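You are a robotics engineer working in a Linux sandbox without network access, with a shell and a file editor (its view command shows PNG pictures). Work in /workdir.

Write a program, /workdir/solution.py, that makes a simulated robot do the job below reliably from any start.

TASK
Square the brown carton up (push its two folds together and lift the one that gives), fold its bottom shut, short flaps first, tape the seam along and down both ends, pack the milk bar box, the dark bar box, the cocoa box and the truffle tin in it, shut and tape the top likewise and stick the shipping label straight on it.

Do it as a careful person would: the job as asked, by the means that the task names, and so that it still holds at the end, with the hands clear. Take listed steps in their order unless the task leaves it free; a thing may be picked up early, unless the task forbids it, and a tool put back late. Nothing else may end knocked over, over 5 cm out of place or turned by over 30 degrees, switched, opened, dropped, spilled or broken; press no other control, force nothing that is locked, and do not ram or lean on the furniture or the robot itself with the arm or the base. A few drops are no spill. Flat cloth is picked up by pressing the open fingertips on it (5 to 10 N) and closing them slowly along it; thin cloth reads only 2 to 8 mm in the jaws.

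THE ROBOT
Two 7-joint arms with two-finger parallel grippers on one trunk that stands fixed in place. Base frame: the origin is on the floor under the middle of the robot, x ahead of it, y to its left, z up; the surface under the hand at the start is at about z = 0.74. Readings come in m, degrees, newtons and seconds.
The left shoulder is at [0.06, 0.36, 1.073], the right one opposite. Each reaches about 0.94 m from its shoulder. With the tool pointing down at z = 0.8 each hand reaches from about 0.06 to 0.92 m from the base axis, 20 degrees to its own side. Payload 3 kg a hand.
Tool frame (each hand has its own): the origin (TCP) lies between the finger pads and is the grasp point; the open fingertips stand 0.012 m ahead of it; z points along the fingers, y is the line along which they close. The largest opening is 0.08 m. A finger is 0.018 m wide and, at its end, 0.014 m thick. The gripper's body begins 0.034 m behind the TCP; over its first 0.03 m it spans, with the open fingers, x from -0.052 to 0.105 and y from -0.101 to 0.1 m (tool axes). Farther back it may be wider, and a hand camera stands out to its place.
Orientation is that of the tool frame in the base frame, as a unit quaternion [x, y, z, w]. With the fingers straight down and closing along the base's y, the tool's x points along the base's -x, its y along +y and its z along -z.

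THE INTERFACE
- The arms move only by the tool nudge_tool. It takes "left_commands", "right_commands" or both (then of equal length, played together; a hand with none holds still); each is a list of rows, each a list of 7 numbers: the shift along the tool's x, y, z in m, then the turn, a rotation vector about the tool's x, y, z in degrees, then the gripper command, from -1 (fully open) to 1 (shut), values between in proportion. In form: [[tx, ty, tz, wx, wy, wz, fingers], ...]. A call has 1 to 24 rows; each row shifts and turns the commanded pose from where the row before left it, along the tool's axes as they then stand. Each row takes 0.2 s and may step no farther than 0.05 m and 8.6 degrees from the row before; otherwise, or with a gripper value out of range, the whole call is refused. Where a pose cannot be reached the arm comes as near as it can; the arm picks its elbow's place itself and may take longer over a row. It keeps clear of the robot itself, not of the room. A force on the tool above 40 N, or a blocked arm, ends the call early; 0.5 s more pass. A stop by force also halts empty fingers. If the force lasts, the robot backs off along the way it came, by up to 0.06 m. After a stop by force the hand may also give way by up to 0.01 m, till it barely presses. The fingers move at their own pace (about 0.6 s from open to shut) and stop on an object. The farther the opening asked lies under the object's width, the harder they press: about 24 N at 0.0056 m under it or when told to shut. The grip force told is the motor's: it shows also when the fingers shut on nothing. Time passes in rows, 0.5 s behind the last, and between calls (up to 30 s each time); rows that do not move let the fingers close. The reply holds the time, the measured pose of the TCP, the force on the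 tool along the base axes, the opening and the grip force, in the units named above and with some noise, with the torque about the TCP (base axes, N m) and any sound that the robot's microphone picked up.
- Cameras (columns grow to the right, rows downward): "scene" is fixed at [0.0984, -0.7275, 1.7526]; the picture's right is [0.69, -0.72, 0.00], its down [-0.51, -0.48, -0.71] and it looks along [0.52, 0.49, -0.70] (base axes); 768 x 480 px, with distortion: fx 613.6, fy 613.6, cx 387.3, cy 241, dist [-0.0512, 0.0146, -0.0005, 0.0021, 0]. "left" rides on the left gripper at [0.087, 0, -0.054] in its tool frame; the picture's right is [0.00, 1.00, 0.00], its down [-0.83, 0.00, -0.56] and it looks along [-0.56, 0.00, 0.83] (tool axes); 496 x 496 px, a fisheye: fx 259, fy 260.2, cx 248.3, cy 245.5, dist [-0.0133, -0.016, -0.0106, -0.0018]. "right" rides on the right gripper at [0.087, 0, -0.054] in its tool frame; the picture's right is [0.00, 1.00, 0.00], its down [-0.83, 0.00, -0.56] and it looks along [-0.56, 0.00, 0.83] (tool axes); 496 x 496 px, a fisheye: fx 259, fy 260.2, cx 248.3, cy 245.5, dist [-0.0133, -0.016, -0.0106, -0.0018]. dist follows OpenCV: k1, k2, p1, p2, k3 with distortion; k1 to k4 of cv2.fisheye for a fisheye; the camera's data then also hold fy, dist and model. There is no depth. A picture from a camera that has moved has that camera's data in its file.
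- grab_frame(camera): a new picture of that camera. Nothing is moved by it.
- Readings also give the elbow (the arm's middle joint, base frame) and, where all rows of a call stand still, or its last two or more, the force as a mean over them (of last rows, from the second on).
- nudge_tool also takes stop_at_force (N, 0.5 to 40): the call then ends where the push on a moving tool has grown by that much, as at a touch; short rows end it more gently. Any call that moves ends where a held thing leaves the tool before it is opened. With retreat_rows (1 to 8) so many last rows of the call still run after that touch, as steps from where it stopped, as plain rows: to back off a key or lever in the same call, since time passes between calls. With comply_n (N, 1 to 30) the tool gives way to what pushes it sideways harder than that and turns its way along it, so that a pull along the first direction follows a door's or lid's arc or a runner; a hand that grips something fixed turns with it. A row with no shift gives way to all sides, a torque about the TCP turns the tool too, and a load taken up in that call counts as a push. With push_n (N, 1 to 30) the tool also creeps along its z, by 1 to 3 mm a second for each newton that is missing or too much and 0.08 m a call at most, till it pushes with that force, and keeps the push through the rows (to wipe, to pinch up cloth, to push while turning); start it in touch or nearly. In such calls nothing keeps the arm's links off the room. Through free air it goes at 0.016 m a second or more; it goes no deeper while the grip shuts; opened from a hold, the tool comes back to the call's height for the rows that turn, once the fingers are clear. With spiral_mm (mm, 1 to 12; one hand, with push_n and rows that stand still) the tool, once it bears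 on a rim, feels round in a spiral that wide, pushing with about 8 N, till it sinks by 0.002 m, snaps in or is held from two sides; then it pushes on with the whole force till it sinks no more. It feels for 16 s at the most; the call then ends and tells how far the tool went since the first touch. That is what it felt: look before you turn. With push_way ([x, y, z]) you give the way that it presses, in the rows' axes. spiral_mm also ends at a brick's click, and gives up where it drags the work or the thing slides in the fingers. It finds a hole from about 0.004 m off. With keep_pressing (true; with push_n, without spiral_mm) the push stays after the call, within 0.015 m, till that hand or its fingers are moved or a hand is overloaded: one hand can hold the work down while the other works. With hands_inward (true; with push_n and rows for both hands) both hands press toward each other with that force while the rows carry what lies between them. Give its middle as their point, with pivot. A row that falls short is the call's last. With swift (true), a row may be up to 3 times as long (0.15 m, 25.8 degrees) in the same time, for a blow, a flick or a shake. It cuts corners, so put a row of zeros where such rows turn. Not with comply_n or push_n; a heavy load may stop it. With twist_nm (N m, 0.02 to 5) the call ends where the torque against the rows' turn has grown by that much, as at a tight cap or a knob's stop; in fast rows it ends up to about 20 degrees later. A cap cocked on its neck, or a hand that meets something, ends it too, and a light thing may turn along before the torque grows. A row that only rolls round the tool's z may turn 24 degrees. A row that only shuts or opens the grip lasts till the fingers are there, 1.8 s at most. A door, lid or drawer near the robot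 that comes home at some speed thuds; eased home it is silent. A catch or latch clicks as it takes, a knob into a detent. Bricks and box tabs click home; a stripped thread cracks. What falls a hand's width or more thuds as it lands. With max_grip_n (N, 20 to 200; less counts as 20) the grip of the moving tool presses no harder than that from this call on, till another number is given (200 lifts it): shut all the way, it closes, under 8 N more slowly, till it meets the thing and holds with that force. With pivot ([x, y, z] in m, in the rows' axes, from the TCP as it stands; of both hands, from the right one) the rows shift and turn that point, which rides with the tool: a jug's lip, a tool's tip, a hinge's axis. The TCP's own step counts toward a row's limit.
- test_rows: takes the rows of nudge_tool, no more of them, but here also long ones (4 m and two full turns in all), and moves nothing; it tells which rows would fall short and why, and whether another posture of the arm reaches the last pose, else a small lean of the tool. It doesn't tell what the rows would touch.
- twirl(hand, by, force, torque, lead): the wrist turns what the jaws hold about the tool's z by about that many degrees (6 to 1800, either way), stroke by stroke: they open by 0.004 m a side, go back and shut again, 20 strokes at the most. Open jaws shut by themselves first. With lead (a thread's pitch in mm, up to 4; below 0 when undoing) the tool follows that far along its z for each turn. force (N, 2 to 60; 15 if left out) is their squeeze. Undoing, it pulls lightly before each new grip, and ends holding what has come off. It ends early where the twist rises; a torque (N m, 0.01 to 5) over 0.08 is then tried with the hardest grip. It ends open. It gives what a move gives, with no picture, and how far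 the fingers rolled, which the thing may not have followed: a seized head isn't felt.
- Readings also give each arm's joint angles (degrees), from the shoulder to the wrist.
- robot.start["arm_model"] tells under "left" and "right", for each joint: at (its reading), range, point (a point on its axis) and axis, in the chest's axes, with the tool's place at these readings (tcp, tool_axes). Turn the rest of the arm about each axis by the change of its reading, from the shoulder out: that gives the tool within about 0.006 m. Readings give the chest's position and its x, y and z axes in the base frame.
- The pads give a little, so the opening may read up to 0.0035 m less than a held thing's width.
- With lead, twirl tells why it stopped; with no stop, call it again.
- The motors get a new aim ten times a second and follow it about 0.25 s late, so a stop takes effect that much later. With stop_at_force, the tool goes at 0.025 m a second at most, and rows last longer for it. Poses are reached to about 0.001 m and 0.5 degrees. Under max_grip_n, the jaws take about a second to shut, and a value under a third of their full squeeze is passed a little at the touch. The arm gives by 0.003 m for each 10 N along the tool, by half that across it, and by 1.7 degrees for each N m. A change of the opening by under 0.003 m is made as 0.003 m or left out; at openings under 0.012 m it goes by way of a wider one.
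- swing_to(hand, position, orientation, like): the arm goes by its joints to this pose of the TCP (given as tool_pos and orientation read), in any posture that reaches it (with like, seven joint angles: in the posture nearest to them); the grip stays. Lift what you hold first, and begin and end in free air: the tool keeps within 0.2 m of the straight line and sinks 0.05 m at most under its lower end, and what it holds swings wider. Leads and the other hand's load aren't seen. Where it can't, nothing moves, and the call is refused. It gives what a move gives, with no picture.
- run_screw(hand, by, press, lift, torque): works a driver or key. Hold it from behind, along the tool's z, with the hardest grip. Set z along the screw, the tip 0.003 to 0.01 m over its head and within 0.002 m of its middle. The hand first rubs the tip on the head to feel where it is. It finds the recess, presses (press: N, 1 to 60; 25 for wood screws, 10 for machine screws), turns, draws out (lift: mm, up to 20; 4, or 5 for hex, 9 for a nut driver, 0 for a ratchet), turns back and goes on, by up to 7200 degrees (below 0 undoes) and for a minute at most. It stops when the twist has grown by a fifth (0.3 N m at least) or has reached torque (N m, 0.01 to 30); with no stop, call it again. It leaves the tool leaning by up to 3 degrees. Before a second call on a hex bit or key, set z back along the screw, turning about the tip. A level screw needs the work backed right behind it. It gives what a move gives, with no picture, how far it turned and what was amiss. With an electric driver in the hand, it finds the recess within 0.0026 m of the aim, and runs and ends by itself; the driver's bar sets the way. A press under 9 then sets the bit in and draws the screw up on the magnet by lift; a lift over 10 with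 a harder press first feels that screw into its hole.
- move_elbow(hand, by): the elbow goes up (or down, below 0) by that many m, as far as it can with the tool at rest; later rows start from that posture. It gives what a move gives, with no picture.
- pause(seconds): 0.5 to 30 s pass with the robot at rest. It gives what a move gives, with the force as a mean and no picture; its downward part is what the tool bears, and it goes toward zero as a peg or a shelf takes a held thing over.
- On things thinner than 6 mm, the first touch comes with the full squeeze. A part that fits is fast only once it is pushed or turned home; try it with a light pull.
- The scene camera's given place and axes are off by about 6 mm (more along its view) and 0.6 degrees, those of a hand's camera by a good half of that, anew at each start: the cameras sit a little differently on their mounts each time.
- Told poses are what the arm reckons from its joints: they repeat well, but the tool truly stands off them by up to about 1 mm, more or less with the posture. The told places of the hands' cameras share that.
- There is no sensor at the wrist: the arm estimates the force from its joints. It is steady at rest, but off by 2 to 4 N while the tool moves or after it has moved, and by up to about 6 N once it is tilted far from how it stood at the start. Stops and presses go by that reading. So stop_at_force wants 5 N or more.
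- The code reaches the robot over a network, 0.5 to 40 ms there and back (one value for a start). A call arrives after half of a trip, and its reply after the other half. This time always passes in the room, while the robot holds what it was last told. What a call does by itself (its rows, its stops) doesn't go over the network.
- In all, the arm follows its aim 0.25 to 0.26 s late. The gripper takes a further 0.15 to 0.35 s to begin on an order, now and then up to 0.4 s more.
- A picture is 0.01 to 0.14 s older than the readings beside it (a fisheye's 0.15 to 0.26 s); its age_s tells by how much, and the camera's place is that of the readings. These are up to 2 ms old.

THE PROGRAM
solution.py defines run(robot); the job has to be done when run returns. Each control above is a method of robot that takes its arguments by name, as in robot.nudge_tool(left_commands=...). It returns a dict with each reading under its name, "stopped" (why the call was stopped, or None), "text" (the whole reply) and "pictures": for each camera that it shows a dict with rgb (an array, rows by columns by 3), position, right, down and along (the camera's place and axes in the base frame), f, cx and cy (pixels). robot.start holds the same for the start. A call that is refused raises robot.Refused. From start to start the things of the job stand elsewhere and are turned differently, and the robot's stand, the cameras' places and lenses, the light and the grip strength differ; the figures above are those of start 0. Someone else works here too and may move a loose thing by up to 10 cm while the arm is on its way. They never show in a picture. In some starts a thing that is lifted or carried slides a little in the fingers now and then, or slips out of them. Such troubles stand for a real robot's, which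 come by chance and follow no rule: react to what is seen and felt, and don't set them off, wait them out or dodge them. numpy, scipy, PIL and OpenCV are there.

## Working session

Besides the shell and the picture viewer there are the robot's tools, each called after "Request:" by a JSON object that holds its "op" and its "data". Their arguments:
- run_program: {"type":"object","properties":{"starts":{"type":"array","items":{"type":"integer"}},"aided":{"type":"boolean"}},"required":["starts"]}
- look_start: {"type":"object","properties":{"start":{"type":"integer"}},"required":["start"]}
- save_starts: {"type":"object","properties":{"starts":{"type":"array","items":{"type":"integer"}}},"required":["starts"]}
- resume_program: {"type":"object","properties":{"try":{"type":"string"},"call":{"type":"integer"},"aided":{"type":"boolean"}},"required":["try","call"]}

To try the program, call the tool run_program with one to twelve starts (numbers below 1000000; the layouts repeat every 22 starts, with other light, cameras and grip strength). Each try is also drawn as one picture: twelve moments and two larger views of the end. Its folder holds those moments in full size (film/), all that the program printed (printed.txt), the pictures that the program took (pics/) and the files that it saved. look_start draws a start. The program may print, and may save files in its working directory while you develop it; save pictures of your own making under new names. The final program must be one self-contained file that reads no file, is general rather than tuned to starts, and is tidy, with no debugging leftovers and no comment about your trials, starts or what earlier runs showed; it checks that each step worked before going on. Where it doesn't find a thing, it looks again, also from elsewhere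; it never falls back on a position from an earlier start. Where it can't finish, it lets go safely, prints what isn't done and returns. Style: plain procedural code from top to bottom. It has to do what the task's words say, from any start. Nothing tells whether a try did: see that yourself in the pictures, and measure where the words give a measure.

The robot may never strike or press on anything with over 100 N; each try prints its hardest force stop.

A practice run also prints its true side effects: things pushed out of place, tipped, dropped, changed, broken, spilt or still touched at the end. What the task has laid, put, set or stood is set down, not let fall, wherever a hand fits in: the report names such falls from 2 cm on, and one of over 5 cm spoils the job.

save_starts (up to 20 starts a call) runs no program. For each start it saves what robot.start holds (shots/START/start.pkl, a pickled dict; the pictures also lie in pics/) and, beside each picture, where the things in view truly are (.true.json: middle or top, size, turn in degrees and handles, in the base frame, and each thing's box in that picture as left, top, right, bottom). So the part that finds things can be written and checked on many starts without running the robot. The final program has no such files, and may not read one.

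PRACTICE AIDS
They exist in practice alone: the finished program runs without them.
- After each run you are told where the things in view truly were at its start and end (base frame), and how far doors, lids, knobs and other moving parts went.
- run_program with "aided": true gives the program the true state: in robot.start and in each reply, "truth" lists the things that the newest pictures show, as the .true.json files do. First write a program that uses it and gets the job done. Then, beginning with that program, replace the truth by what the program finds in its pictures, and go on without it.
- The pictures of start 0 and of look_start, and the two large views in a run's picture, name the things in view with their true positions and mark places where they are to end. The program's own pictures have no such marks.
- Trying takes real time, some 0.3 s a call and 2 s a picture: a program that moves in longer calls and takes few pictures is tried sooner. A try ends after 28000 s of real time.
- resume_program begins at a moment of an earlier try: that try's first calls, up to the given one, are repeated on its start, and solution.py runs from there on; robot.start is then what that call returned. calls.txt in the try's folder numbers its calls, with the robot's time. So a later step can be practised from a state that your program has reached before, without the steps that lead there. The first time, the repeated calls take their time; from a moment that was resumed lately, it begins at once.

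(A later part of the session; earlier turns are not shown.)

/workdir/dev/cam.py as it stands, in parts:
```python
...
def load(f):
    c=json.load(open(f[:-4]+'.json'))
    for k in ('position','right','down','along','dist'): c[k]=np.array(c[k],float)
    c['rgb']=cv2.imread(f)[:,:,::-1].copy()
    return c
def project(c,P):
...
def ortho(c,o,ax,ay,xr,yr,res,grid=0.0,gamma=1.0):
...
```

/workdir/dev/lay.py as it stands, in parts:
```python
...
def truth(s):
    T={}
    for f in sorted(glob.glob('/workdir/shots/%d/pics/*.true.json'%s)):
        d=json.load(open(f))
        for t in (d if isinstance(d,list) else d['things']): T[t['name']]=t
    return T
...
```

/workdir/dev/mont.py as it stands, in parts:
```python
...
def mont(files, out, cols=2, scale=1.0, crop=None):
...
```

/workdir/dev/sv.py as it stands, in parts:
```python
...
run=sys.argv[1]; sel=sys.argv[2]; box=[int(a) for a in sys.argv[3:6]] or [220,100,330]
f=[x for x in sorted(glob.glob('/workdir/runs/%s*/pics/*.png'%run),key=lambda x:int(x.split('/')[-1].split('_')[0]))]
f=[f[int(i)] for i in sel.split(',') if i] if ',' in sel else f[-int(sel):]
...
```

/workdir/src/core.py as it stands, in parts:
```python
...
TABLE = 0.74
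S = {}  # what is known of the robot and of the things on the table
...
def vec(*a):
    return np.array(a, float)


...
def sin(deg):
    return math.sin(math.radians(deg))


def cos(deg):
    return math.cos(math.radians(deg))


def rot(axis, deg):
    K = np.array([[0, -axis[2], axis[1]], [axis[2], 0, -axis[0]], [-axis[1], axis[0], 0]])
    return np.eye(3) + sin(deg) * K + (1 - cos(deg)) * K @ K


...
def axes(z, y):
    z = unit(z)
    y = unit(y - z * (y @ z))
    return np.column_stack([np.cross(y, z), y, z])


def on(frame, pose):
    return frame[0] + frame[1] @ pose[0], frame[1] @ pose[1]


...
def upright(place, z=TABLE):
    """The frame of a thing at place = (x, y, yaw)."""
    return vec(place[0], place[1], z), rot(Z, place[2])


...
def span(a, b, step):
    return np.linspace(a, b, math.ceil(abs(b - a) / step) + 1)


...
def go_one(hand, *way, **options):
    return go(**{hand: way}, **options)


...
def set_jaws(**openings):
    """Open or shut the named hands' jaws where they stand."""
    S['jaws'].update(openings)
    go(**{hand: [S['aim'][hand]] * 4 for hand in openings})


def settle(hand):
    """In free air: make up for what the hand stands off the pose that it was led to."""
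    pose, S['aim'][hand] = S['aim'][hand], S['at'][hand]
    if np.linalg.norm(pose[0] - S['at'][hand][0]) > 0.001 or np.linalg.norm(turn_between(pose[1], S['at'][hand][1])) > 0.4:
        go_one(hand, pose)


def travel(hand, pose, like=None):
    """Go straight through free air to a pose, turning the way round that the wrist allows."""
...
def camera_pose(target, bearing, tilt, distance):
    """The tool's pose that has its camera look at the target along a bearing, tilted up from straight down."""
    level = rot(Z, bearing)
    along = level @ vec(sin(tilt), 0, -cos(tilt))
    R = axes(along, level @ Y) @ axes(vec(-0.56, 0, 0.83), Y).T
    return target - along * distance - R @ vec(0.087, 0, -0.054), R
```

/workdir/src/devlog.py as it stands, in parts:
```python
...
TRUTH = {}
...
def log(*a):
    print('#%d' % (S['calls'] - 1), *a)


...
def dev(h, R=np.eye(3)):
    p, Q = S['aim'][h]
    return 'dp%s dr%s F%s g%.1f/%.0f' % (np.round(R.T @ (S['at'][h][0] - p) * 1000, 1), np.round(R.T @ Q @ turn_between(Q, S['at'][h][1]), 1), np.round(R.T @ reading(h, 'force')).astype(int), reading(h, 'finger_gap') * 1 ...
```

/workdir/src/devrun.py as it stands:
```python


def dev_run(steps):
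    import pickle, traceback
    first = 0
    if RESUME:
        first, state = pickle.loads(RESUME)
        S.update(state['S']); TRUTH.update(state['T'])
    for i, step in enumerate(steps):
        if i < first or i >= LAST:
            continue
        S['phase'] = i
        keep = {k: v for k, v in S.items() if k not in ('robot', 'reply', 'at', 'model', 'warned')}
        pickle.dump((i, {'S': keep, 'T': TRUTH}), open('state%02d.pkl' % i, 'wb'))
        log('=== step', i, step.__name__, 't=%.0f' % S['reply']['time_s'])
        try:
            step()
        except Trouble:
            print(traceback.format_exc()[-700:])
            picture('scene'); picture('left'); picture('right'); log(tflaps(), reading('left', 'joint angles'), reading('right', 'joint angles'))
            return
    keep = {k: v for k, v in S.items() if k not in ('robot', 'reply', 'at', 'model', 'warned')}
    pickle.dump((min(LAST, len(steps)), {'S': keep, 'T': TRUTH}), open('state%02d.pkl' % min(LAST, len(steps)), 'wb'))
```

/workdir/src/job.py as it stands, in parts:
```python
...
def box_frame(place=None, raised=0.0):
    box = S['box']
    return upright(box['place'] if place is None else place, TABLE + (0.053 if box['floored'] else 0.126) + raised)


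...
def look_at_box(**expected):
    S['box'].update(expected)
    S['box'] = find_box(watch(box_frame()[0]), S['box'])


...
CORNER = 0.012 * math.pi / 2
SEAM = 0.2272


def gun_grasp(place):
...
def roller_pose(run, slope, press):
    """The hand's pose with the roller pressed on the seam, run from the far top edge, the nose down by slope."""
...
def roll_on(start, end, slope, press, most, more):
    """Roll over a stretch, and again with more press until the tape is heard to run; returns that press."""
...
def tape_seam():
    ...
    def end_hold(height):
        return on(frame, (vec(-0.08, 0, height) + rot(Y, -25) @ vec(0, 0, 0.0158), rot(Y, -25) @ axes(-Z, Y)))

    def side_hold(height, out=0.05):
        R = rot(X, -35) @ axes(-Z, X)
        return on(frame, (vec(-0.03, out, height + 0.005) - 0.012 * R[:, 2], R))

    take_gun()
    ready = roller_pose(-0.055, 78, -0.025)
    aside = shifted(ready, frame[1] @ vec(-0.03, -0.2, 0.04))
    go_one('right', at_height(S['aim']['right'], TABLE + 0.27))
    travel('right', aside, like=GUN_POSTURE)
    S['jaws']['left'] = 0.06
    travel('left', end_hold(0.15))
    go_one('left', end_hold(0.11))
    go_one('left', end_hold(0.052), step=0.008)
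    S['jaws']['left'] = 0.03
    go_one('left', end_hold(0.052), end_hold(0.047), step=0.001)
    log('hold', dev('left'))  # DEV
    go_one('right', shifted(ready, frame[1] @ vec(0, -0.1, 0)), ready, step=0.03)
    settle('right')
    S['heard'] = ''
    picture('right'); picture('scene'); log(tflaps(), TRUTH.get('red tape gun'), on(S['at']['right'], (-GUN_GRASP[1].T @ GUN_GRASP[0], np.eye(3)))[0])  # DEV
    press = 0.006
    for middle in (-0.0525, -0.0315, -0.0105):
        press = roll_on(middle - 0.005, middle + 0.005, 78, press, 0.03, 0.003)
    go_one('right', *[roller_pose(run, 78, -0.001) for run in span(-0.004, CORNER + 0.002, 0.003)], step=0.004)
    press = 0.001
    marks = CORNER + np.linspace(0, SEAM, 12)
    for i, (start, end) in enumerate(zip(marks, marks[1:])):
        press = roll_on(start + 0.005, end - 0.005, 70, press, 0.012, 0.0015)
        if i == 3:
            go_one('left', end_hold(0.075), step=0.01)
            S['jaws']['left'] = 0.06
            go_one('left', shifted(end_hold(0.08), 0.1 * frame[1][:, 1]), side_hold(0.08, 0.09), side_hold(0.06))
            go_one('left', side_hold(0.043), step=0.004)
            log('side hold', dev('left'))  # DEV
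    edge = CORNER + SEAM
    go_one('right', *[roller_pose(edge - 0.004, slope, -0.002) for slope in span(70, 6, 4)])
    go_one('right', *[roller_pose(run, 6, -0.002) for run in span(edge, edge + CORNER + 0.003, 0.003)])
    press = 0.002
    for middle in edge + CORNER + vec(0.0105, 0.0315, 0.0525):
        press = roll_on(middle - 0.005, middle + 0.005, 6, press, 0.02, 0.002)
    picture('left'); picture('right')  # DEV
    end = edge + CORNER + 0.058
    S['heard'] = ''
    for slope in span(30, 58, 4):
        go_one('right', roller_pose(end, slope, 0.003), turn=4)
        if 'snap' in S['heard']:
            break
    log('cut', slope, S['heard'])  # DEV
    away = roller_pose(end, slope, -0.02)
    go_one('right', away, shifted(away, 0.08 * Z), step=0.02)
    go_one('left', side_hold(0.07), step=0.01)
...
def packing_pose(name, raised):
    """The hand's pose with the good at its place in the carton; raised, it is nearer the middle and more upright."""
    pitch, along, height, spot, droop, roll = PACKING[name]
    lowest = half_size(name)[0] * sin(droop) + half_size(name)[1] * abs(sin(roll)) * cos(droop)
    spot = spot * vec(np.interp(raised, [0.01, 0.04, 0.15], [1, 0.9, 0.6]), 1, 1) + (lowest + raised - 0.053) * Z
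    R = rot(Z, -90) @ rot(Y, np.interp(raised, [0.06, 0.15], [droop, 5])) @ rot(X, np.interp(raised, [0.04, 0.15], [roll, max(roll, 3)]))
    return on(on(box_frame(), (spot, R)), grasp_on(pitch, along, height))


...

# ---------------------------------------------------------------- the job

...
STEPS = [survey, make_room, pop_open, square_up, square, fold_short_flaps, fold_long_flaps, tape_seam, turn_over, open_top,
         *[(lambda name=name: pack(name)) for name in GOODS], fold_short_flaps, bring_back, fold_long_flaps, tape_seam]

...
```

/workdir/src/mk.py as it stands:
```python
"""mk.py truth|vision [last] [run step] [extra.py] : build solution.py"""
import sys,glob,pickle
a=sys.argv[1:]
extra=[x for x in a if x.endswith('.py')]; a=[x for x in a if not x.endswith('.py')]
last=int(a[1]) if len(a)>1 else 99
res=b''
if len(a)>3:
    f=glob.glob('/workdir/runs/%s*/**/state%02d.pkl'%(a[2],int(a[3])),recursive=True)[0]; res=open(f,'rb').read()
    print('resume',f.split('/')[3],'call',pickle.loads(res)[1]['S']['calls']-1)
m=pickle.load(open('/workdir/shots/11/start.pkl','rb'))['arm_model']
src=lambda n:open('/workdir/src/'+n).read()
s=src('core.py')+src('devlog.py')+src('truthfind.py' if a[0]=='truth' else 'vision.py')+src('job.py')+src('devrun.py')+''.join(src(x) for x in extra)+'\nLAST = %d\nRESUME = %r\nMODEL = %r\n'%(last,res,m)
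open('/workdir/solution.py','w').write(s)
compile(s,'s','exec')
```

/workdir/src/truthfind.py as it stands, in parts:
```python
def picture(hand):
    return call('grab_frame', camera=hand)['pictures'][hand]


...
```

View /workdir/pics/m.png

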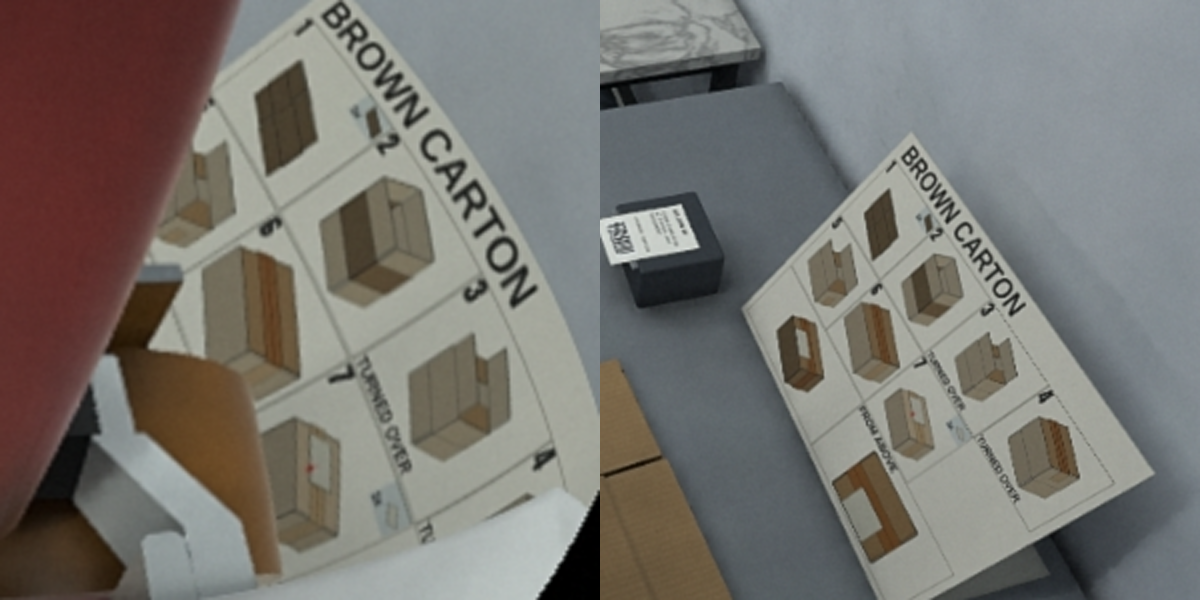

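```bash
cd /workdir; python3 - <<'E'
import sys; sys.path.insert(0,'dev'); import lay
for s in range(20):
    t=lay.truth(s).get('shipping label'); g=lay.truth(s).get('red tape gun'); c=lay.truth(s).get('brown carton')
    print(s, t and (t['centre'][:2],t['yaw']+90), g and (g['centre'][:2],g['yaw']), c and (c['centre'][:2],c['yaw']+90))
E
python3 - <<'E'
s=open('/workdir/src/job.py').read()
s=s.replace("TABLE + (0.053 if box['floored'] else 0.126) + raised","TABLE + (0.0522 if box['floored'] else 0.126) + raised")
s=s.replace("(lowest + raised - 0.053) * Z","(lowest + raised - 0.0522) * Z")
s=s.replace('''    for middle in (-0.0525, -0.0315, -0.0105):
        press = roll_on(middle - 0.005, middle + 0.005, 78, press, 0.03, 0.003)''','''    for start, end in reversed(END_STRETCHES):
        press = roll_on(-end, -start, 78, press, 0.03, 0.003)''')
s=s.replace("ready = roller_pose(-0.055, 78, -0.025)","ready = roller_pose(-0.049, 78, -0.025)")
s=s.replace('''    for middle in edge + CORNER + vec(0.0105, 0.0315, 0.0525):
        press = roll_on(middle - 0.005, middle + 0.005, 6, press, 0.02, 0.002)''','''    for start, end in edge + CORNER + END_STRETCHES:
        press = roll_on(start, end, 6, press, 0.02, 0.002)''')
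s=s.replace("    end = edge + CORNER + 0.058\n","")
s=s.replace("SEAM = 0.2272\n","SEAM = 0.2272\nEND_STRETCHES = np.array([(0.006, 0.015), (0.026, 0.036), (0.044, 0.049)])\n")
s=s.replace("marks = CORNER + np.linspace(0, SEAM, 12)","marks = CORNER + np.linspace(0, SEAM, 13)")
s=s.replace("fold_long_flaps, tape_seam]","fold_long_flaps, tape_seam, stick_label]")
s=s.replace('''# ---------------------------------------------------------------- the job''','''# ---------------------------------------------------------------- the label

def stick_label():
    label_test()


# ---------------------------------------------------------------- the job''')
open('/workdir/src/job.py','w').write(s)
E
cat > src/x1.py <<'E'


def lab(tag, cams=('right',)):
    for c in cams: picture(c)
    t = TRUTH['shipping label']
    log(tag, t['centre'], t['yaw'], t['tilt'], t['foot_top_z'], t['size'], 'age%.0f' % (S['reply']['time_s'] - t['t']), dev('left'), S['heard']); S['heard'] = ''


def label_pose(frame, along, up, pitch):
    return on(frame, (vec(along, 0, up), axes(vec(cos(pitch), 0, -sin(pitch)), vec(sin(pitch), 0, cos(pitch)))))


def label_test():
    F = upright(S['label'], 0.815)
    travel('right', camera_pose(F[0] - 0.03 * X, 75, 65, 0.3))
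    S['jaws']['left'] = 0.03
    travel('left', label_pose(F, -0.13, 0.15, 40))
    go_one('left', label_pose(F, -0.09, 0.007, 40)); settle('left'); lab('before')
    go_one('left', label_pose(F, -0.051, 0.007, 40), step=0.01); lab('in', ('right', 'left'))
    set_jaws(left=0); lab('shut', ('right', 'left'))
    for k in (1, 2, 4):
        go_one('left', label_pose(F, -0.051 + 0.003 * k, 0.007 + 0.015 * k, 40), step=0.005); lab('up %d' % k)
    go_one('left', label_pose(F, -0.02, 0.11, 40), step=0.005); lab('up')
    go_one('left', label_pose(F, -0.04, 0.16, 40), step=0.01); lab('up', ('right', 'left'))
E
python3 src/mk.py truth 99 054 18 x1.py
```

```text
0 ([0.88, 0.1], 0.0) None None
1 ([0.832, 0.075], -2.0) None ([0.734, -0.224], -19.0)
2 ([0.915, 0.199], 16.0) None ([0.699, -0.081], 21.0)
3 ([0.869, 0.136], -4.0) None ([0.738, -0.21], 7.0)
4 ([0.927, 0.165], 1.0) None ([0.692, -0.07], 10.0)
5 ([0.88, 0.0], 0.0) None None
6 ([0.888, 0.114], -13.0) ([0.76, -0.475], 3.0) ([0.726, -0.138], -7.0)
7 ([0.891, 0.073], 6.0) None ([0.66, -0.052], -4.0)
8 ([0.91, -0.05], -11.0) None ([0.664, -0.25], 29.0)
9 ([0.925, 0.176], -11.0) None ([0.709, -0.14], 23.0)
10 ([0.849, -0.039], -9.0) None ([0.674, -0.276], 17.0)
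11 ([0.909, 0.049], 0.0) ([0.819, -0.595], -14.0) ([0.724, -0.2], 6.0)
12 ([0.88, 0.1], 0.0) None ([0.732, -0.157], -4.0)
13 ([0.875, 0.068], -31.0) None None
14 ([0.863, 0.006], -16.0) None ([0.672, -0.282], 33.0)
15 ([0.858, -0.004], 1.0) None ([0.733, -0.249], -15.0)
16 ([0.904, 0.036], -14.0) None ([0.667, -0.185], 2.0)
17 ([0.876, 0.06], -2.0) None ([0.746, -0.183], -13.0)
18 ([0.9, 0.054], -10.0) None ([0.758, -0.193], -13.0)
19 ([0.88, 0.05], 0.0) None ([0.73, -0.175], 0.0)
resume 054_start3 call 463
```

Request:
{"op": "resume_program", "data": {"try": "054_start3", "call": 463, "aided": true}}

```text
start 3: the program ran to its end; ended at 856 s after 23 calls; force stops 0; side effects: pk label is still touched; picture: runs/055_start3/film.png
truly, at the start (base frame, m): brown carton middle [0.738, -0.21, 0.742], turned -83.0 degrees; milk bar box middle [0.61, 0.017, 0.758], turned 29.0 degrees; brown carton inside top [0.694, -0.216, 0.818], turned -83.0 degrees; dark bar box middle [0.746, -0.005, 0.758], turned 20.0 degrees; cocoa box middle [0.723, 0.105, 0.758], turned -116.0 degrees; truffle tin middle [0.61, 0.19, 0.758], turned 12.0 degrees; shipping label middle [0.869, 0.136, 0.815], turned -94.0 degrees; brown carton left bottom flap middle [0.649, -0.186, 0.748], turned to 0.0 degrees (shut 90.0, open 0.0); brown carton front bottom flap middle [0.65, -0.222, 0.742], turned to 0.0 degrees (shut 90.0, open 0.0); brown carton left wall middle [0.734, -0.176, 0.748], turned to 2.0 degrees (shut 90.0, open 0.0); brown carton back bottom flap middle [0.669, -0.37, 0.751], turned to 0.0 degrees (shut 90.0, open 0.0); brown carton back wall middle [0.757, -0.359, 0.751], turned to 178.0 degrees (shut 90.0, open 0.0); brown carton right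 bottom flap middle [0.677, -0.405, 0.744], turned to -0.0 degrees (shut 90.0, open 0.0); brown carton left top flap middle [0.818, -0.165, 0.748], turned to 0.0 degrees (shut 90.0, open 0.0); brown carton right wall middle [0.762, -0.394, 0.744], turned to 2.0 degrees (shut 90.0, open 0.0); brown carton front top flap middle [0.826, -0.199, 0.742], turned to 0.0 degrees (shut 90.0, open 0.0)
truly, at the end (base frame, m): brown carton middle [0.668, -0.273, 0.792], turned 162.0 degrees; shipping label middle [0.867, 0.135, 0.932], turned -94.0 degrees; brown carton back top flap middle [0.697, -0.161, 0.843], turned to 90.3 degrees (shut 90.0, open 0.0); brown carton back wall middle [0.708, -0.125, 0.792], turned to 92.5 degrees (shut 90.0, open 0.0); label feeder middle [0.896, 0.134, 0.777], turned -94.0 degrees; brown carton left top flap middle [0.758, -0.222, 0.839], turned to 90.0 degrees (shut 90.0, open 0.0); brown carton right top flap middle [0.618, -0.175, 0.839], turned to 90.0 degrees (shut 90.0, open 0.0); brown carton left wall middle [0.795, -0.232, 0.792], turned to 87.5 degrees (shut 90.0, open 0.0); brown carton front top flap middle [0.68, -0.236, 0.843], turned to 90.3 degrees (shut 90.0, open 0.0); brown carton back bottom flap middle [0.697, -0.161, 0.742], turned to 90.0 degrees (shut 90.0, open 0.0); brown carton right wall middle [0.582, -0.165, 0.792], turned to 87.5 degrees (shut 90.0, open 0.0); carton leaflet middle [1.099, -0.225, 0.873], turned -96.0 degrees
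truly, parts that move: brown carton left bottom flap turns from 90 (shut) to 0 (open) degrees: 0 at the start, 0 to 0 on the way, 0 at the end; brown carton front bottom flap turns from 90 (shut) to 0 (open) degrees: 0 at the start, 0 to 0 on the way, 0 at the end; brown carton left wall turns from 90 (shut) to 0 (open) degrees: 2 at the start, 2 to 87.5 on the way, 87.5 at the end; brown carton back bottom flap turns from 90 (shut) to 0 (open) degrees: 0 at the start, 0 to 90 on the way, 90 at the end; brown carton back wall turns from 90 (shut) to 0 (open) degrees: 178 at the start, 92.5 to 178 on the way, 92.5 at the end; brown carton right bottom flap turns from 90 (shut) to 0 (open) degrees: -0 at the start, -0 to -0 on the way, -0 at the end; brown carton left top flap turns from 90 (shut) to 0 (open) degrees: 0 at the start, 0 to 90 on the way, 90 at the end; brown carton right wall turns from 90 (shut) to 0 (open) degrees: 2 at the start, 2 to 87.5 on the way, 87.5 at the end
#463 === step 18 stick_label t=833
#465 swing left [0.739 0.145 0.965] [   8   27    5  104 -105    8   19] [ 53  34 -42 118 -19 -14 -45]
#469 before [0.869, 0.136, 0.815] -94.0 0 [0.814, 0.816] [0.076, 0.114, 0.0] age0 dp[ 0.3  0.3 -0.7] dr[0.3 0.3 0. ] F[1 0 0] g30.1/0 heard: snap
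#472 in [0.869, 0.136, 0.815] -94.0 0 [0.814, 0.816] [0.076, 0.114, 0.0] age0 dp[ 1.1  0.1 -0.3] dr[0.3 0.3 0. ] F[ 1 -1 -1] g30.1/0 
#475 shut [0.872, 0.135, 0.824] -94.0 0 [0.815, 0.832] [0.076, 0.114, 0.0] age0 dp[ 0.7  0.7 10.4] dr[-0.1 -1.1  0.3] F[-4 -1 17] g2.8/33 
#477 up 1 [0.875, 0.135, 0.827] -94.0 0 [0.815, 0.84] [0.076, 0.114, 0.0] age0 dp[1.8 0.8 1.6] dr[ 0.1 -0.1  0.2] F[2 0 2] g0.3/33 
#479 up 2 [0.876, 0.135, 0.833] -94.0 17 [0.815, 0.852] [0.076, 0.114, 0.0] age0 dp[ 1.   0.9 -1.3] dr[0.4 0.3 0.1] F[ 1 -1  0] g0.3/32 
#481 up 4 [0.876, 0.135, 0.849] -94.0 37 [0.815, 0.882] [0.076, 0.114, 0.0] age0 dp[ 1.   0.4 -1.5] dr[0.4 0.3 0.1] F[ 0  0 -1] g0.3/33 
#483 up [0.887, 0.134, 0.883] -94.0 51 [0.84, 0.925] [0.076, 0.114, 0.0] age0 dp[ 1.8  0.6 -0.9] dr[0.4 0.3 0.1] F[1 1 0] g0.3/33 
#486 up [0.867, 0.135, 0.932] -94.0 52 [0.889, 0.975] [0.076, 0.114, 0.0] age0 dp[ 1.   0.4 -1.6] dr[0.3 0.3 0. ] F[0 0 0] g0.3/33
```

```bash
cd /workdir/dev; cat > lv.py <<'E'
import cam,mont,glob,numpy as np,cv2,sys
run=sys.argv[1]; P=np.array([float(x) for x in sys.argv[2].split(',')]); r=int(sys.argv[3]); n=int(sys.argv[4]) if len(sys.argv)>4 else 99
ims=[]
fs=sorted(glob.glob('/workdir/runs/%s*/pics/*.png'%run),key=lambda x:int(x.split('/')[-1].split('_')[0]))[-n:]
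for f in fs:
    c=cam.load(f); uv=np.clip(cam.project(c,P).astype(int),r,np.array(c['rgb'].shape[1::-1])-r)
    im=c['rgb'][uv[1]-r:uv[1]+r,uv[0]-r:uv[0]+r,::-1]
    im=cv2.resize(im,(320,320),interpolation=cv2.INTER_CUBIC); cv2.putText(im,f.split('/')[-1][:-4],(5,16),cv2.FONT_HERSHEY_SIMPLEX,0.5,(0,255,255),1); ims.append(im)
mont.mont(ims,'/workdir/pics/m.png',4)
E
python3 lv.py 055 0.84,0.136,0.86 120 12
```

```text
(no output)
```

View /workdir/pics/m.png

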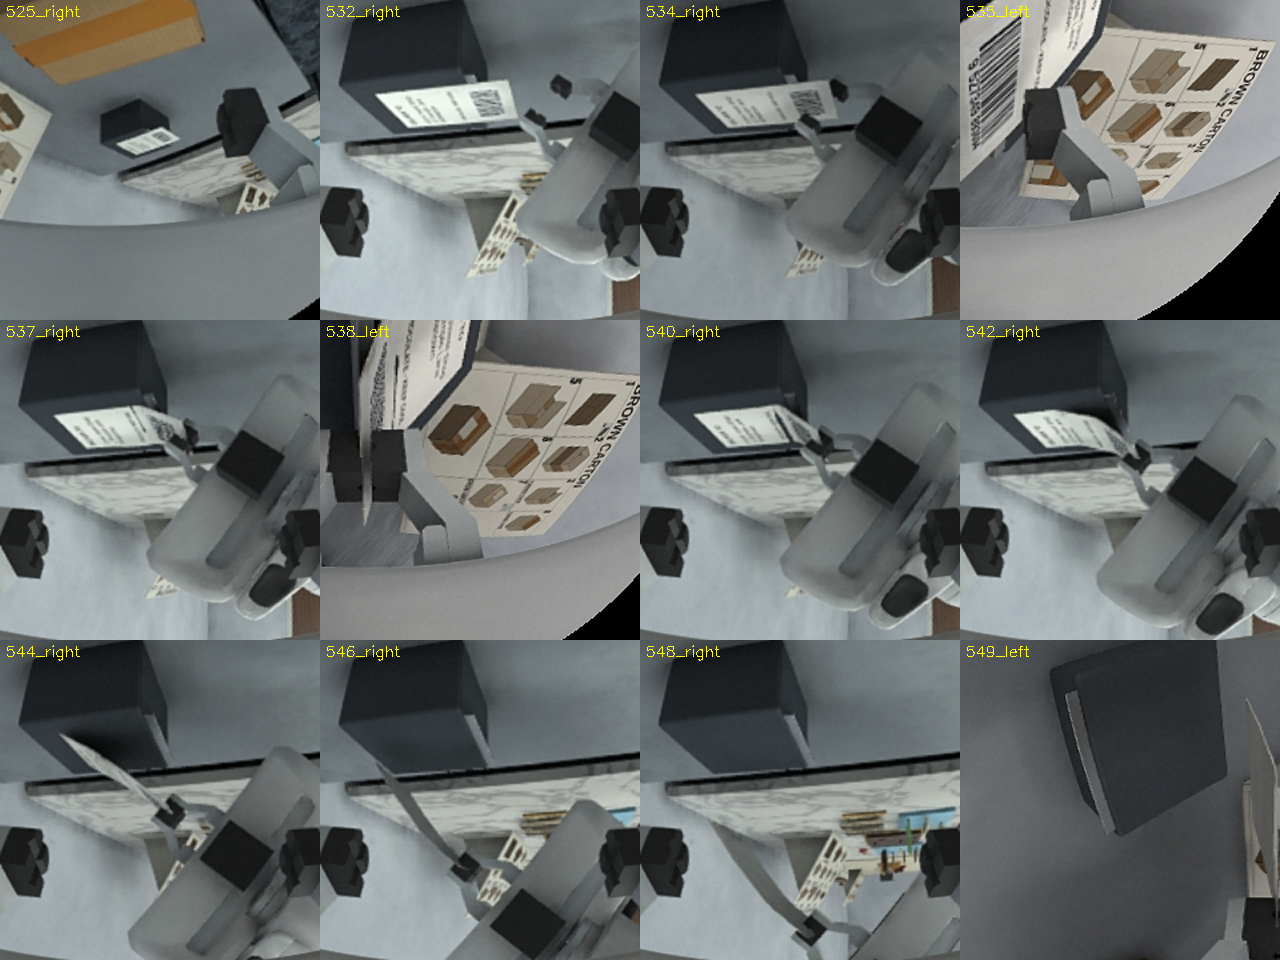

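```bash
cd /workdir; python3 - <<'E'
s=open('src/x1.py').read()
s=s[:s.index("def label_test")]+'''def label_test():
    F = upright(S['label'], 0.815)
    S['jaws']['left'] = 0.03
    travel('left', label_pose(F, -0.13, 0.15, 40))
    go_one('left', label_pose(F, -0.09, 0.007, 40)); settle('left')
    go_one('left', label_pose(F, -0.051, 0.007, 40), step=0.01)
    S['jaws']['left'] = 0.016
    go_one('left', label_pose(F, -0.047, 0.015, 40), step=0.002)
    set_jaws(left=0); lab('shut')
    go_one('left', label_pose(F, -0.039, 0.067, 40), label_pose(F, -0.03, 0.12, 40), step=0.005)
    B = box_frame(); G = on(B, (vec(0, 0.035, 0.0528), np.eye(3)))
    travel('right', camera_pose(G[0] + 0.02 * Z, 72, 65, 0.26))
    travel('left', label_pose(G, -0.012, 0.13, 40)); lab('over')
    for u, h, p in ((-0.012, 0.085, 40), (-0.012, 0.075, 40), (-0.03, 0.06, 45), (-0.042, 0.035, 50), (-0.046, 0.024, 55)):
        go_one('left', label_pose(G, u, h, p), step=0.004); lab('down %s' % h)
    print(S['calls'] - 1)
    go_one('left', label_pose(G, -0.046, 0.034, 55), label_pose(G, -0.066, 0.05, 55), step=0.004); lab('pull')
    log(G)
'''
open('src/x1.py','w').write(s)
E
python3 src/mk.py truth 99 054 18 x1.py
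```

```text
resume 054_start3 call 463
```

Request:
{"op": "resume_program", "data": {"try": "054_start3", "call": 463, "aided": true}}

```text
start 3: the program ran to its end; ended at 866 s after 23 calls; force stops 0; side effects: pk label is still touched; picture: runs/056_start3/film.png
truly, at the start (base frame, m): brown carton middle [0.738, -0.21, 0.742], turned -83.0 degrees; milk bar box middle [0.61, 0.017, 0.758], turned 29.0 degrees; brown carton inside top [0.694, -0.216, 0.818], turned -83.0 degrees; dark bar box middle [0.746, -0.005, 0.758], turned 20.0 degrees; cocoa box middle [0.723, 0.105, 0.758], turned -116.0 degrees; truffle tin middle [0.61, 0.19, 0.758], turned 12.0 degrees; shipping label middle [0.869, 0.136, 0.815], turned -94.0 degrees; brown carton left bottom flap middle [0.649, -0.186, 0.748], turned to 0.0 degrees (shut 90.0, open 0.0); brown carton front bottom flap middle [0.65, -0.222, 0.742], turned to 0.0 degrees (shut 90.0, open 0.0); brown carton left wall middle [0.734, -0.176, 0.748], turned to 2.0 degrees (shut 90.0, open 0.0); brown carton back bottom flap middle [0.669, -0.37, 0.751], turned to 0.0 degrees (shut 90.0, open 0.0); brown carton back wall middle [0.757, -0.359, 0.751], turned to 178.0 degrees (shut 90.0, open 0.0); brown carton right bottom flap middle [0.677, -0.405, 0.744], turned to -0.0 degrees (shut 90.0, open 0.0); brown carton left top flap middle [0.818, -0.165, 0.748], turned to 0.0 degrees (shut 90.0, open 0.0); brown carton right wall middle [0.762, -0.394, 0.744], turned to 2.0 degrees (shut 90.0, open 0.0); brown carton front top flap middle [0.826, -0.199, 0.742], turned to 0.0 degrees (shut 90.0, open 0.0)
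truly, at the end (base frame, m): brown carton middle [0.661, -0.269, 0.792], turned 163.0 degrees; shipping label middle [0.678, -0.162, 0.87], turned -108.0 degrees; brown carton right top flap middle [0.61, -0.172, 0.839], turned to 89.9 degrees (shut 90.0, open 0.0); brown carton back top flap middle [0.688, -0.157, 0.843], turned to 90.2 degrees (shut 90.0, open 0.0); brown carton front top flap middle [0.672, -0.233, 0.843], turned to 90.2 degrees (shut 90.0, open 0.0); brown carton right wall middle [0.573, -0.163, 0.792], turned to 87.5 degrees (shut 90.0, open 0.0); brown carton back wall middle [0.699, -0.121, 0.792], turned to 92.5 degrees (shut 90.0, open 0.0); brown carton left top flap middle [0.75, -0.218, 0.839], turned to 89.9 degrees (shut 90.0, open 0.0); brown carton left wall middle [0.787, -0.227, 0.792], turned to 87.5 degrees (shut 90.0, open 0.0); red tape gun middle [0.809, -0.584, 0.769], turned -4.0 degrees; label feeder middle [0.895, 0.134, 0.777], turned -94.0 degrees
truly, parts that move: brown carton left bottom flap turns from 90 (shut) to 0 (open) degrees: 0 at the start, 0 to 0 on the way, 0 at the end; brown carton front bottom flap turns from 90 (shut) to 0 (open) degrees: 0 at the start, 0 to 0 on the way, 0 at the end; brown carton left wall turns from 90 (shut) to 0 (open) degrees: 2 at the start, 2 to 87.5 on the way, 87.5 at the end; brown carton back bottom flap turns from 90 (shut) to 0 (open) degrees: 0 at the start, 0 to 0 on the way, 0 at the end; brown carton back wall turns from 90 (shut) to 0 (open) degrees: 178 at the start, 92.5 to 178 on the way, 92.5 at the end; brown carton right bottom flap turns from 90 (shut) to 0 (open) degrees: -0 at the start, -0 to -0 on the way, -0 at the end; brown carton left top flap turns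 from 90 (shut) to 0 (open) degrees: 0 at the start, 0 to 90 on the way, 89.9 at the end; brown carton right wall turns from 90 (shut) to 0 (open) degrees: 2 at the start, 2 to 87.5 on the way, 87.5 at the end
#463 === step 18 stick_label t=833
#464 swing left [0.739 0.145 0.965] [   8   27    5  104 -106    8   20] [ 53  34 -42 118 -19 -14 -45]
#470 shut [0.877, 0.134, 0.827] -94.0 0 [0.815, 0.838] [0.076, 0.114, 0.0] age0 dp[4.1 0.2 6.5] dr[-0.2 -0.9 -0. ] F[7 0 9] g0.6/33 heard: snap
#474 over [0.722, -0.173, 0.935] -108.0 51 [0.893, 0.978] [0.076, 0.114, 0.0] age0 dp[0. 0. 0.] dr[0. 0. 0.] F[1 0 1] g0.3/33 
#476 down 0.085 [0.72, -0.176, 0.889] -108.0 51 [0.847, 0.932] [0.076, 0.114, 0.0] age0 dp[-1.2 -1.8 -0.3] dr[-0.1 -0.1 -0.2] F[ 0 -1  1] g0.3/33 
#478 down 0.075 [0.724, -0.178, 0.883] -108.0 44 [0.845, 0.922] [0.076, 0.114, 0.0] age0 dp[-1.3 -1.6  0.1] dr[-0.1 -0.1 -0.2] F[ 1 -1  0] g0.3/33 
#480 down 0.06 [0.712, -0.173, 0.876] -108.0 33 [0.844, 0.907] [0.076, 0.114, 0.0] age0 dp[-1.3 -1.5 -0.2] dr[-0.  -0.3 -0.3] F[ 1  1 -1] g0.3/33 
#482 down 0.035 [0.704, -0.17, 0.863] -108.0 9 [0.845, 0.882] [0.076, 0.114, 0.0] age0 dp[-0.2 -1.3 -0.1] dr[-0.  -0.1 -0.3] F[ 1 -2 -2] g0.3/33 
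#484 down 0.024 [0.693, -0.167, 0.867] -108.0 46 [0.844, 0.889] [0.076, 0.114, 0.0] age0 dp[ 0.1 -1.5  4.5] dr[-0.1 -0.3 -0.3] F[ 3 -2  4] g0.3/33 
484
#486 pull [0.678, -0.162, 0.87] -108.0 25 [0.845, 0.896] [0.076, 0.114, 0.0] age0 dp[-0.8 -1.3 -0.5] dr[ 0.   0.1 -0.2] F[ 1 -1  0] g0.3/33 
#486 (array([ 0.699, -0.166,  0.845]), array([[ 0.951,  0.309,  0.   ],
       [-0.309,  0.951,  0.   ],
       [ 0.   ,  0.   ,  1.   ]]))
```

```bash
cd /workdir/dev; python3 lv.py 056 0.68,-0.165,0.87 110 8
```

```text
(no output)
```

View /workdir/pics/m.png

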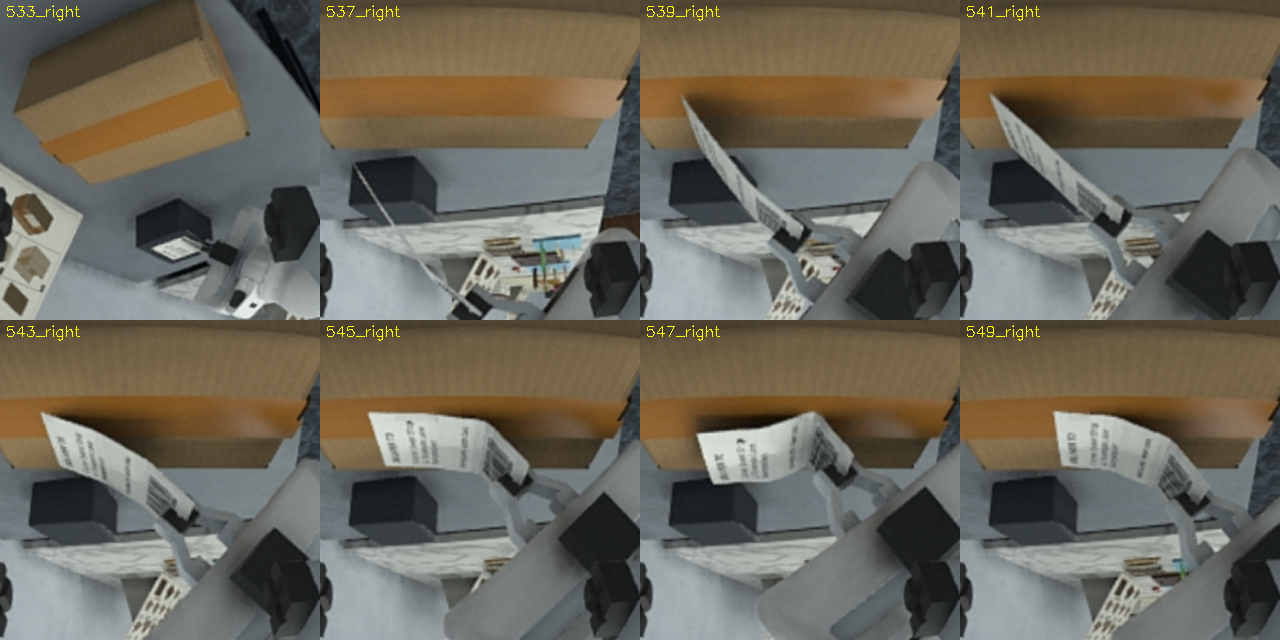

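```bash
cd /workdir/dev; python3 - <<'E'
import cam,mont,glob,numpy as np,cv2,math
ims=[]
p=math.radians(-18); u=np.array([math.cos(p),math.sin(p),0]); v=np.array([-u[1],u[0],0]); Z=np.array([0,0,1.])
G=np.array([0.699,-0.166,0.845])
for n in (543,545,547,549):
    c=cam.load('/workdir/runs/056_start3/pics/%d_right.png'%n)
    ims.append(cam.ortho(c,G-v*0.038,u,Z,(-0.11,0.09),(-0.02,0.09),0.00033,0.02))
mont.mont(ims,'/workdir/pics/m.png',2)
E
```

```text
(no output)
```

View /workdir/pics/m.png

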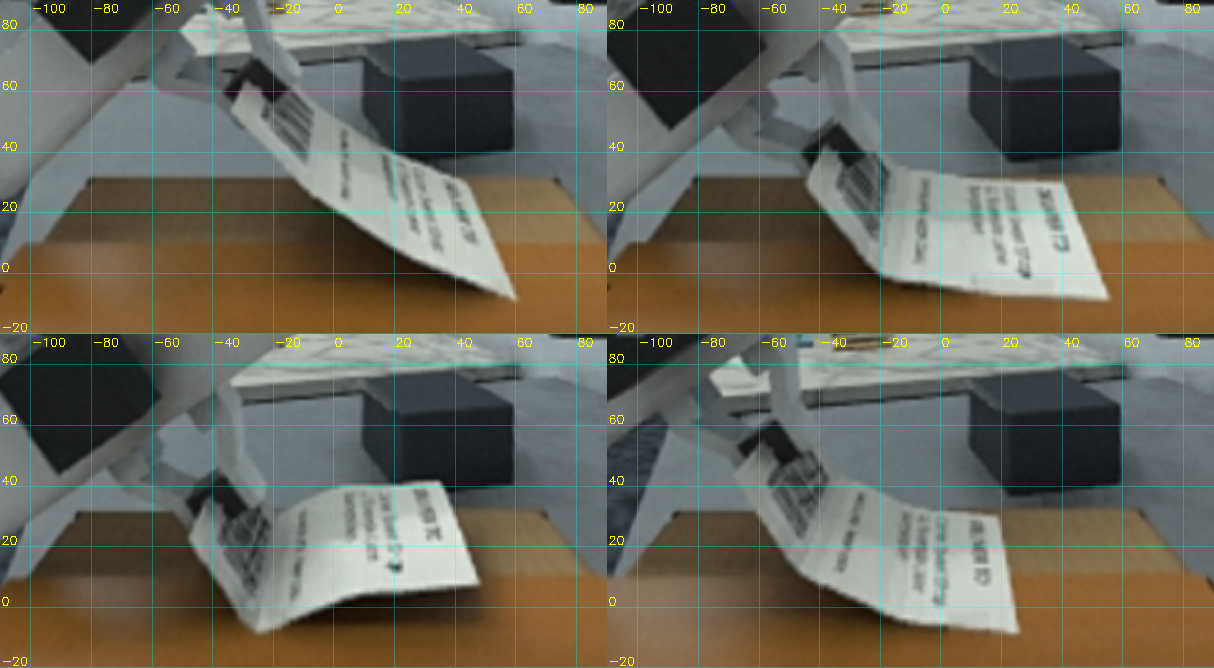

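```bash
cd /workdir; python3 - <<'E'
s=open('/workdir/src/job.py').read()
a=s.index("def stick_label():"); b=s.index("# ---------------------------------------------------------------- the job")
s=s[:a]+'''def label_pinch(frame, along, up, pitch):
    """The left hand's pose at the near end of the label, whose frame is given, pitched down toward it."""
    return on(frame, (vec(along, 0, up), axes(vec(cos(pitch), 0, -sin(pitch)), vec(sin(pitch), 0, cos(pitch)))))


def take_label():
    """Pinch the end that hangs over the feeder and peel the label off."""
    frame = upright(S['label'], TABLE + 0.075)
    S['jaws']['left'] = 0.03
    travel('left', label_pinch(frame, -0.13, 0.2, 40), like=(45, 25, -35, 118, -25, 0, -45))
    go_one('left', label_pinch(frame, -0.09, 0.007, 40))
    settle('left')
    go_one('left', label_pinch(frame, -0.051, 0.007, 40), step=0.01)
    S['jaws']['left'] = 0.018
    go_one('left', label_pinch(frame, -0.041, 0.02, 40), step=0.002)
    set_jaws(left=0)
    lab('shut')  # DEV
    go_one('left', label_pinch(frame, -0.036, 0.067, 40), label_pinch(frame, -0.03, 0.12, 40), step=0.005)
    go_one('left', label_pinch(frame, -0.06, 0.17, 40))


def stick_label():
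    """Lay the label along the left long flap, pin its far end, let go of the near one and press all of it on."""
    def dab(along, height, lean=0):
        R = rot(Y, lean) @ axes(-Z, -Y)
        return on(frame, (vec(along, 0, height + 0.009 * sin(lean)) - 0.012 * R[:, 2], R))

    take_label()
    frame = on(box_frame(), (vec(0, 0.036, 0.0528), np.eye(3)))
    go_one('left', label_pinch(frame, -0.011, 0.13, 40))
    settle('left')
    go_one('left', *[label_pinch(frame, *way) for way in ((-0.011, 0.08, 40), (-0.028, 0.06, 45), (-0.039, 0.033, 50))], step=0.005)
    lab('laid')  # DEV
    S['jaws']['right'] = 0.04
    travel('right', dab(0.13, 0.16, 15))
    go_one('right', dab(0.06, 0.04, 15), dab(0.04, 0.01, 15), step=0.02)
    go_one('right', dab(0.04, -0.005, 15), step=0.003)
    lab('pinned', ('left',)); log(dev('right'))  # DEV
    set_jaws(left=0.02)
    lab('open', ('left',))  # DEV
    go_one('left', label_pinch(frame, -0.055, 0.033, 50), step=0.004)
    lab('back', ('left',))  # DEV
    go_one('left', label_pinch(frame, -0.09, 0.04, 50), step=0.004)
    lab('off', ('left',))  # DEV
    go_one('left', label_pinch(frame, -0.13, 0.16, 50))
    travel('left', camera_pose(frame[0], -95, 70, 0.25))
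    lab('left away', ('left',))  # DEV
    go_one('right', dab(0.04, 0.008, 15), dab(0.03, 0.03))
    lab('right away', ('left',))  # DEV
    for along in span(0.028, -0.046, 0.019):
        go_one('right', dab(along, 0.012), dab(along, -0.005), dab(along, -0.005), dab(along, 0.012), step=0.004)
        lab('dab %.3f' % along, ('left',))  # DEV
    look_at_box()
    lab('end')  # DEV


'''+s[b:]
open('/workdir/src/job.py','w').write(s)
s=open('/workdir/src/x1.py').read()
open('/workdir/src/x1.py','w').write(s[:s.index("def label_pose")])
E
python3 src/mk.py truth 99 054 18 x1.py
```

```text
resume 054_start3 call 463
```

Request:
{"op": "resume_program", "data": {"try": "054_start3", "call": 463, "aided": true}}

```text
start 3: the program ran to its end; ended at 859 s after 16 calls; force stops 0; side effects: pk label is still touched; picture: runs/057_start3/film.png
truly, at the start (base frame, m): brown carton middle [0.738, -0.21, 0.742], turned -83.0 degrees; milk bar box middle [0.61, 0.017, 0.758], turned 29.0 degrees; brown carton inside top [0.694, -0.216, 0.818], turned -83.0 degrees; dark bar box middle [0.746, -0.005, 0.758], turned 20.0 degrees; cocoa box middle [0.723, 0.105, 0.758], turned -116.0 degrees; truffle tin middle [0.61, 0.19, 0.758], turned 12.0 degrees; shipping label middle [0.869, 0.136, 0.815], turned -94.0 degrees; brown carton left bottom flap middle [0.649, -0.186, 0.748], turned to 0.0 degrees (shut 90.0, open 0.0); brown carton front bottom flap middle [0.65, -0.222, 0.742], turned to 0.0 degrees (shut 90.0, open 0.0); brown carton left wall middle [0.734, -0.176, 0.748], turned to 2.0 degrees (shut 90.0, open 0.0); brown carton back bottom flap middle [0.669, -0.37, 0.751], turned to 0.0 degrees (shut 90.0, open 0.0); brown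 carton back wall middle [0.757, -0.359, 0.751], turned to 178.0 degrees (shut 90.0, open 0.0); brown carton right bottom flap middle [0.677, -0.405, 0.744], turned to -0.0 degrees (shut 90.0, open 0.0); brown carton left top flap middle [0.818, -0.165, 0.748], turned to 0.0 degrees (shut 90.0, open 0.0); brown carton right wall middle [0.762, -0.394, 0.744], turned to 2.0 degrees (shut 90.0, open 0.0); brown carton front top flap middle [0.826, -0.199, 0.742], turned to 0.0 degrees (shut 90.0, open 0.0)
truly, at the end (base frame, m): brown carton middle [0.668, -0.273, 0.792], turned 163.0 degrees; shipping label middle [0.708, -0.169, 0.863], turned -108.0 degrees; brown carton back top flap middle [0.697, -0.161, 0.843], turned to 90.3 degrees (shut 90.0, open 0.0); brown carton right top flap middle [0.618, -0.175, 0.839], turned to 90.0 degrees (shut 90.0, open 0.0); brown carton front top flap middle [0.679, -0.236, 0.843], turned to 90.2 degrees (shut 90.0, open 0.0); brown carton back wall middle [0.708, -0.124, 0.792], turned to 92.5 degrees (shut 90.0, open 0.0); brown carton right wall middle [0.581, -0.165, 0.792], turned to 87.5 degrees (shut 90.0, open 0.0); brown carton left top flap middle [0.758, -0.222, 0.839], turned to 90.0 degrees (shut 90.0, open 0.0); brown carton back bottom flap middle [0.697, -0.161, 0.742], turned to 90.0 degrees (shut 90.0, open 0.0); brown carton left wall middle [0.795, -0.232, 0.792], turned to 87.5 degrees (shut 90.0, open 0.0); label feeder middle [0.895, 0.134, 0.777], turned -94.0 degrees; carton leaflet middle [1.099, -0.225, 0.873], turned -96.0 degrees
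truly, parts that move: brown carton left bottom flap turns from 90 (shut) to 0 (open) degrees: 0 at the start, 0 to 0 on the way, 0 at the end; brown carton front bottom flap turns from 90 (shut) to 0 (open) degrees: 0 at the start, 0 to 0 on the way, 0 at the end; brown carton left wall turns from 90 (shut) to 0 (open) degrees: 2 at the start, 2 to 87.5 on the way, 87.5 at the end; brown carton back bottom flap turns from 90 (shut) to 0 (open) degrees: 0 at the start, 0 to 90 on the way, 90 at the end; brown carton back wall turns from 90 (shut) to 0 (open) degrees: 178 at the start, 92.5 to 178 on the way, 92.5 at the end; brown carton right bottom flap turns from 90 (shut) to 0 (open) degrees: -0 at the start, -0 to -0 on the way, -0 at the end; brown carton left top flap turns from 90 (shut) to 0 (open) degrees: 0 at the start, 0 to 90 on the way, 90 at the end; brown carton right wall turns from 90 (shut) to 0 (open) degrees: 2 at the start, 2 to 87.5 on the way, 87.5 at the end
#463 === step 18 stick_label t=833
#464 swing left [0.739 0.145 1.015] [  2  22  11 107 -91   9   3] [ 53  27 -42 117 -28  -8 -41]
#470 shut [0.871, 0.135, 0.838] -94.0 39 [0.815, 0.861] [0.076, 0.114, 0.0] age0 dp[ 0.5 -0.5  2. ] dr[-0.  -0.3 -0. ] F[3 0 2] g0.3/33 heard: snap
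#476 laid [0.708, -0.169, 0.863] -108.0 10 [0.845, 0.881] [0.076, 0.114, 0.0] age0 dp[ 0.3 -0.9  0.9] dr[-0.3  0.3 -0.2] F[0 0 0] g0.3/33 
Traceback (most recent call last):
  File "solution.py", line 1092, in dev_run
    step()
    ~~~~^^
  File "solution.py", line 1003, in stick_label
    travel('right', dab(0.13, 0.16, 15))
    ~~~~~~^^^^^^^^^^^^^^^^^^^^^^^^^^^^^^
  File "solution.py", line 210, in travel
    raise Trouble('the %s arm cannot reach a pose' % hand)
<run_path>.Trouble: the right arm cannot reach a pose

#479 KB=90 KT=90 FT=90 LT=90 LW=88 RT=90 [ 55.3  48.1 -19.6  91.4 -27.3   6.7 -35.2] [-25.8 -16.8  24.2 134.6  15.5  56.  -55.7]
```

```bash
cd /workdir/dev; python3 lv.py 057 0.68,-0.165,0.86 110 16
```

```text
(no output)
```

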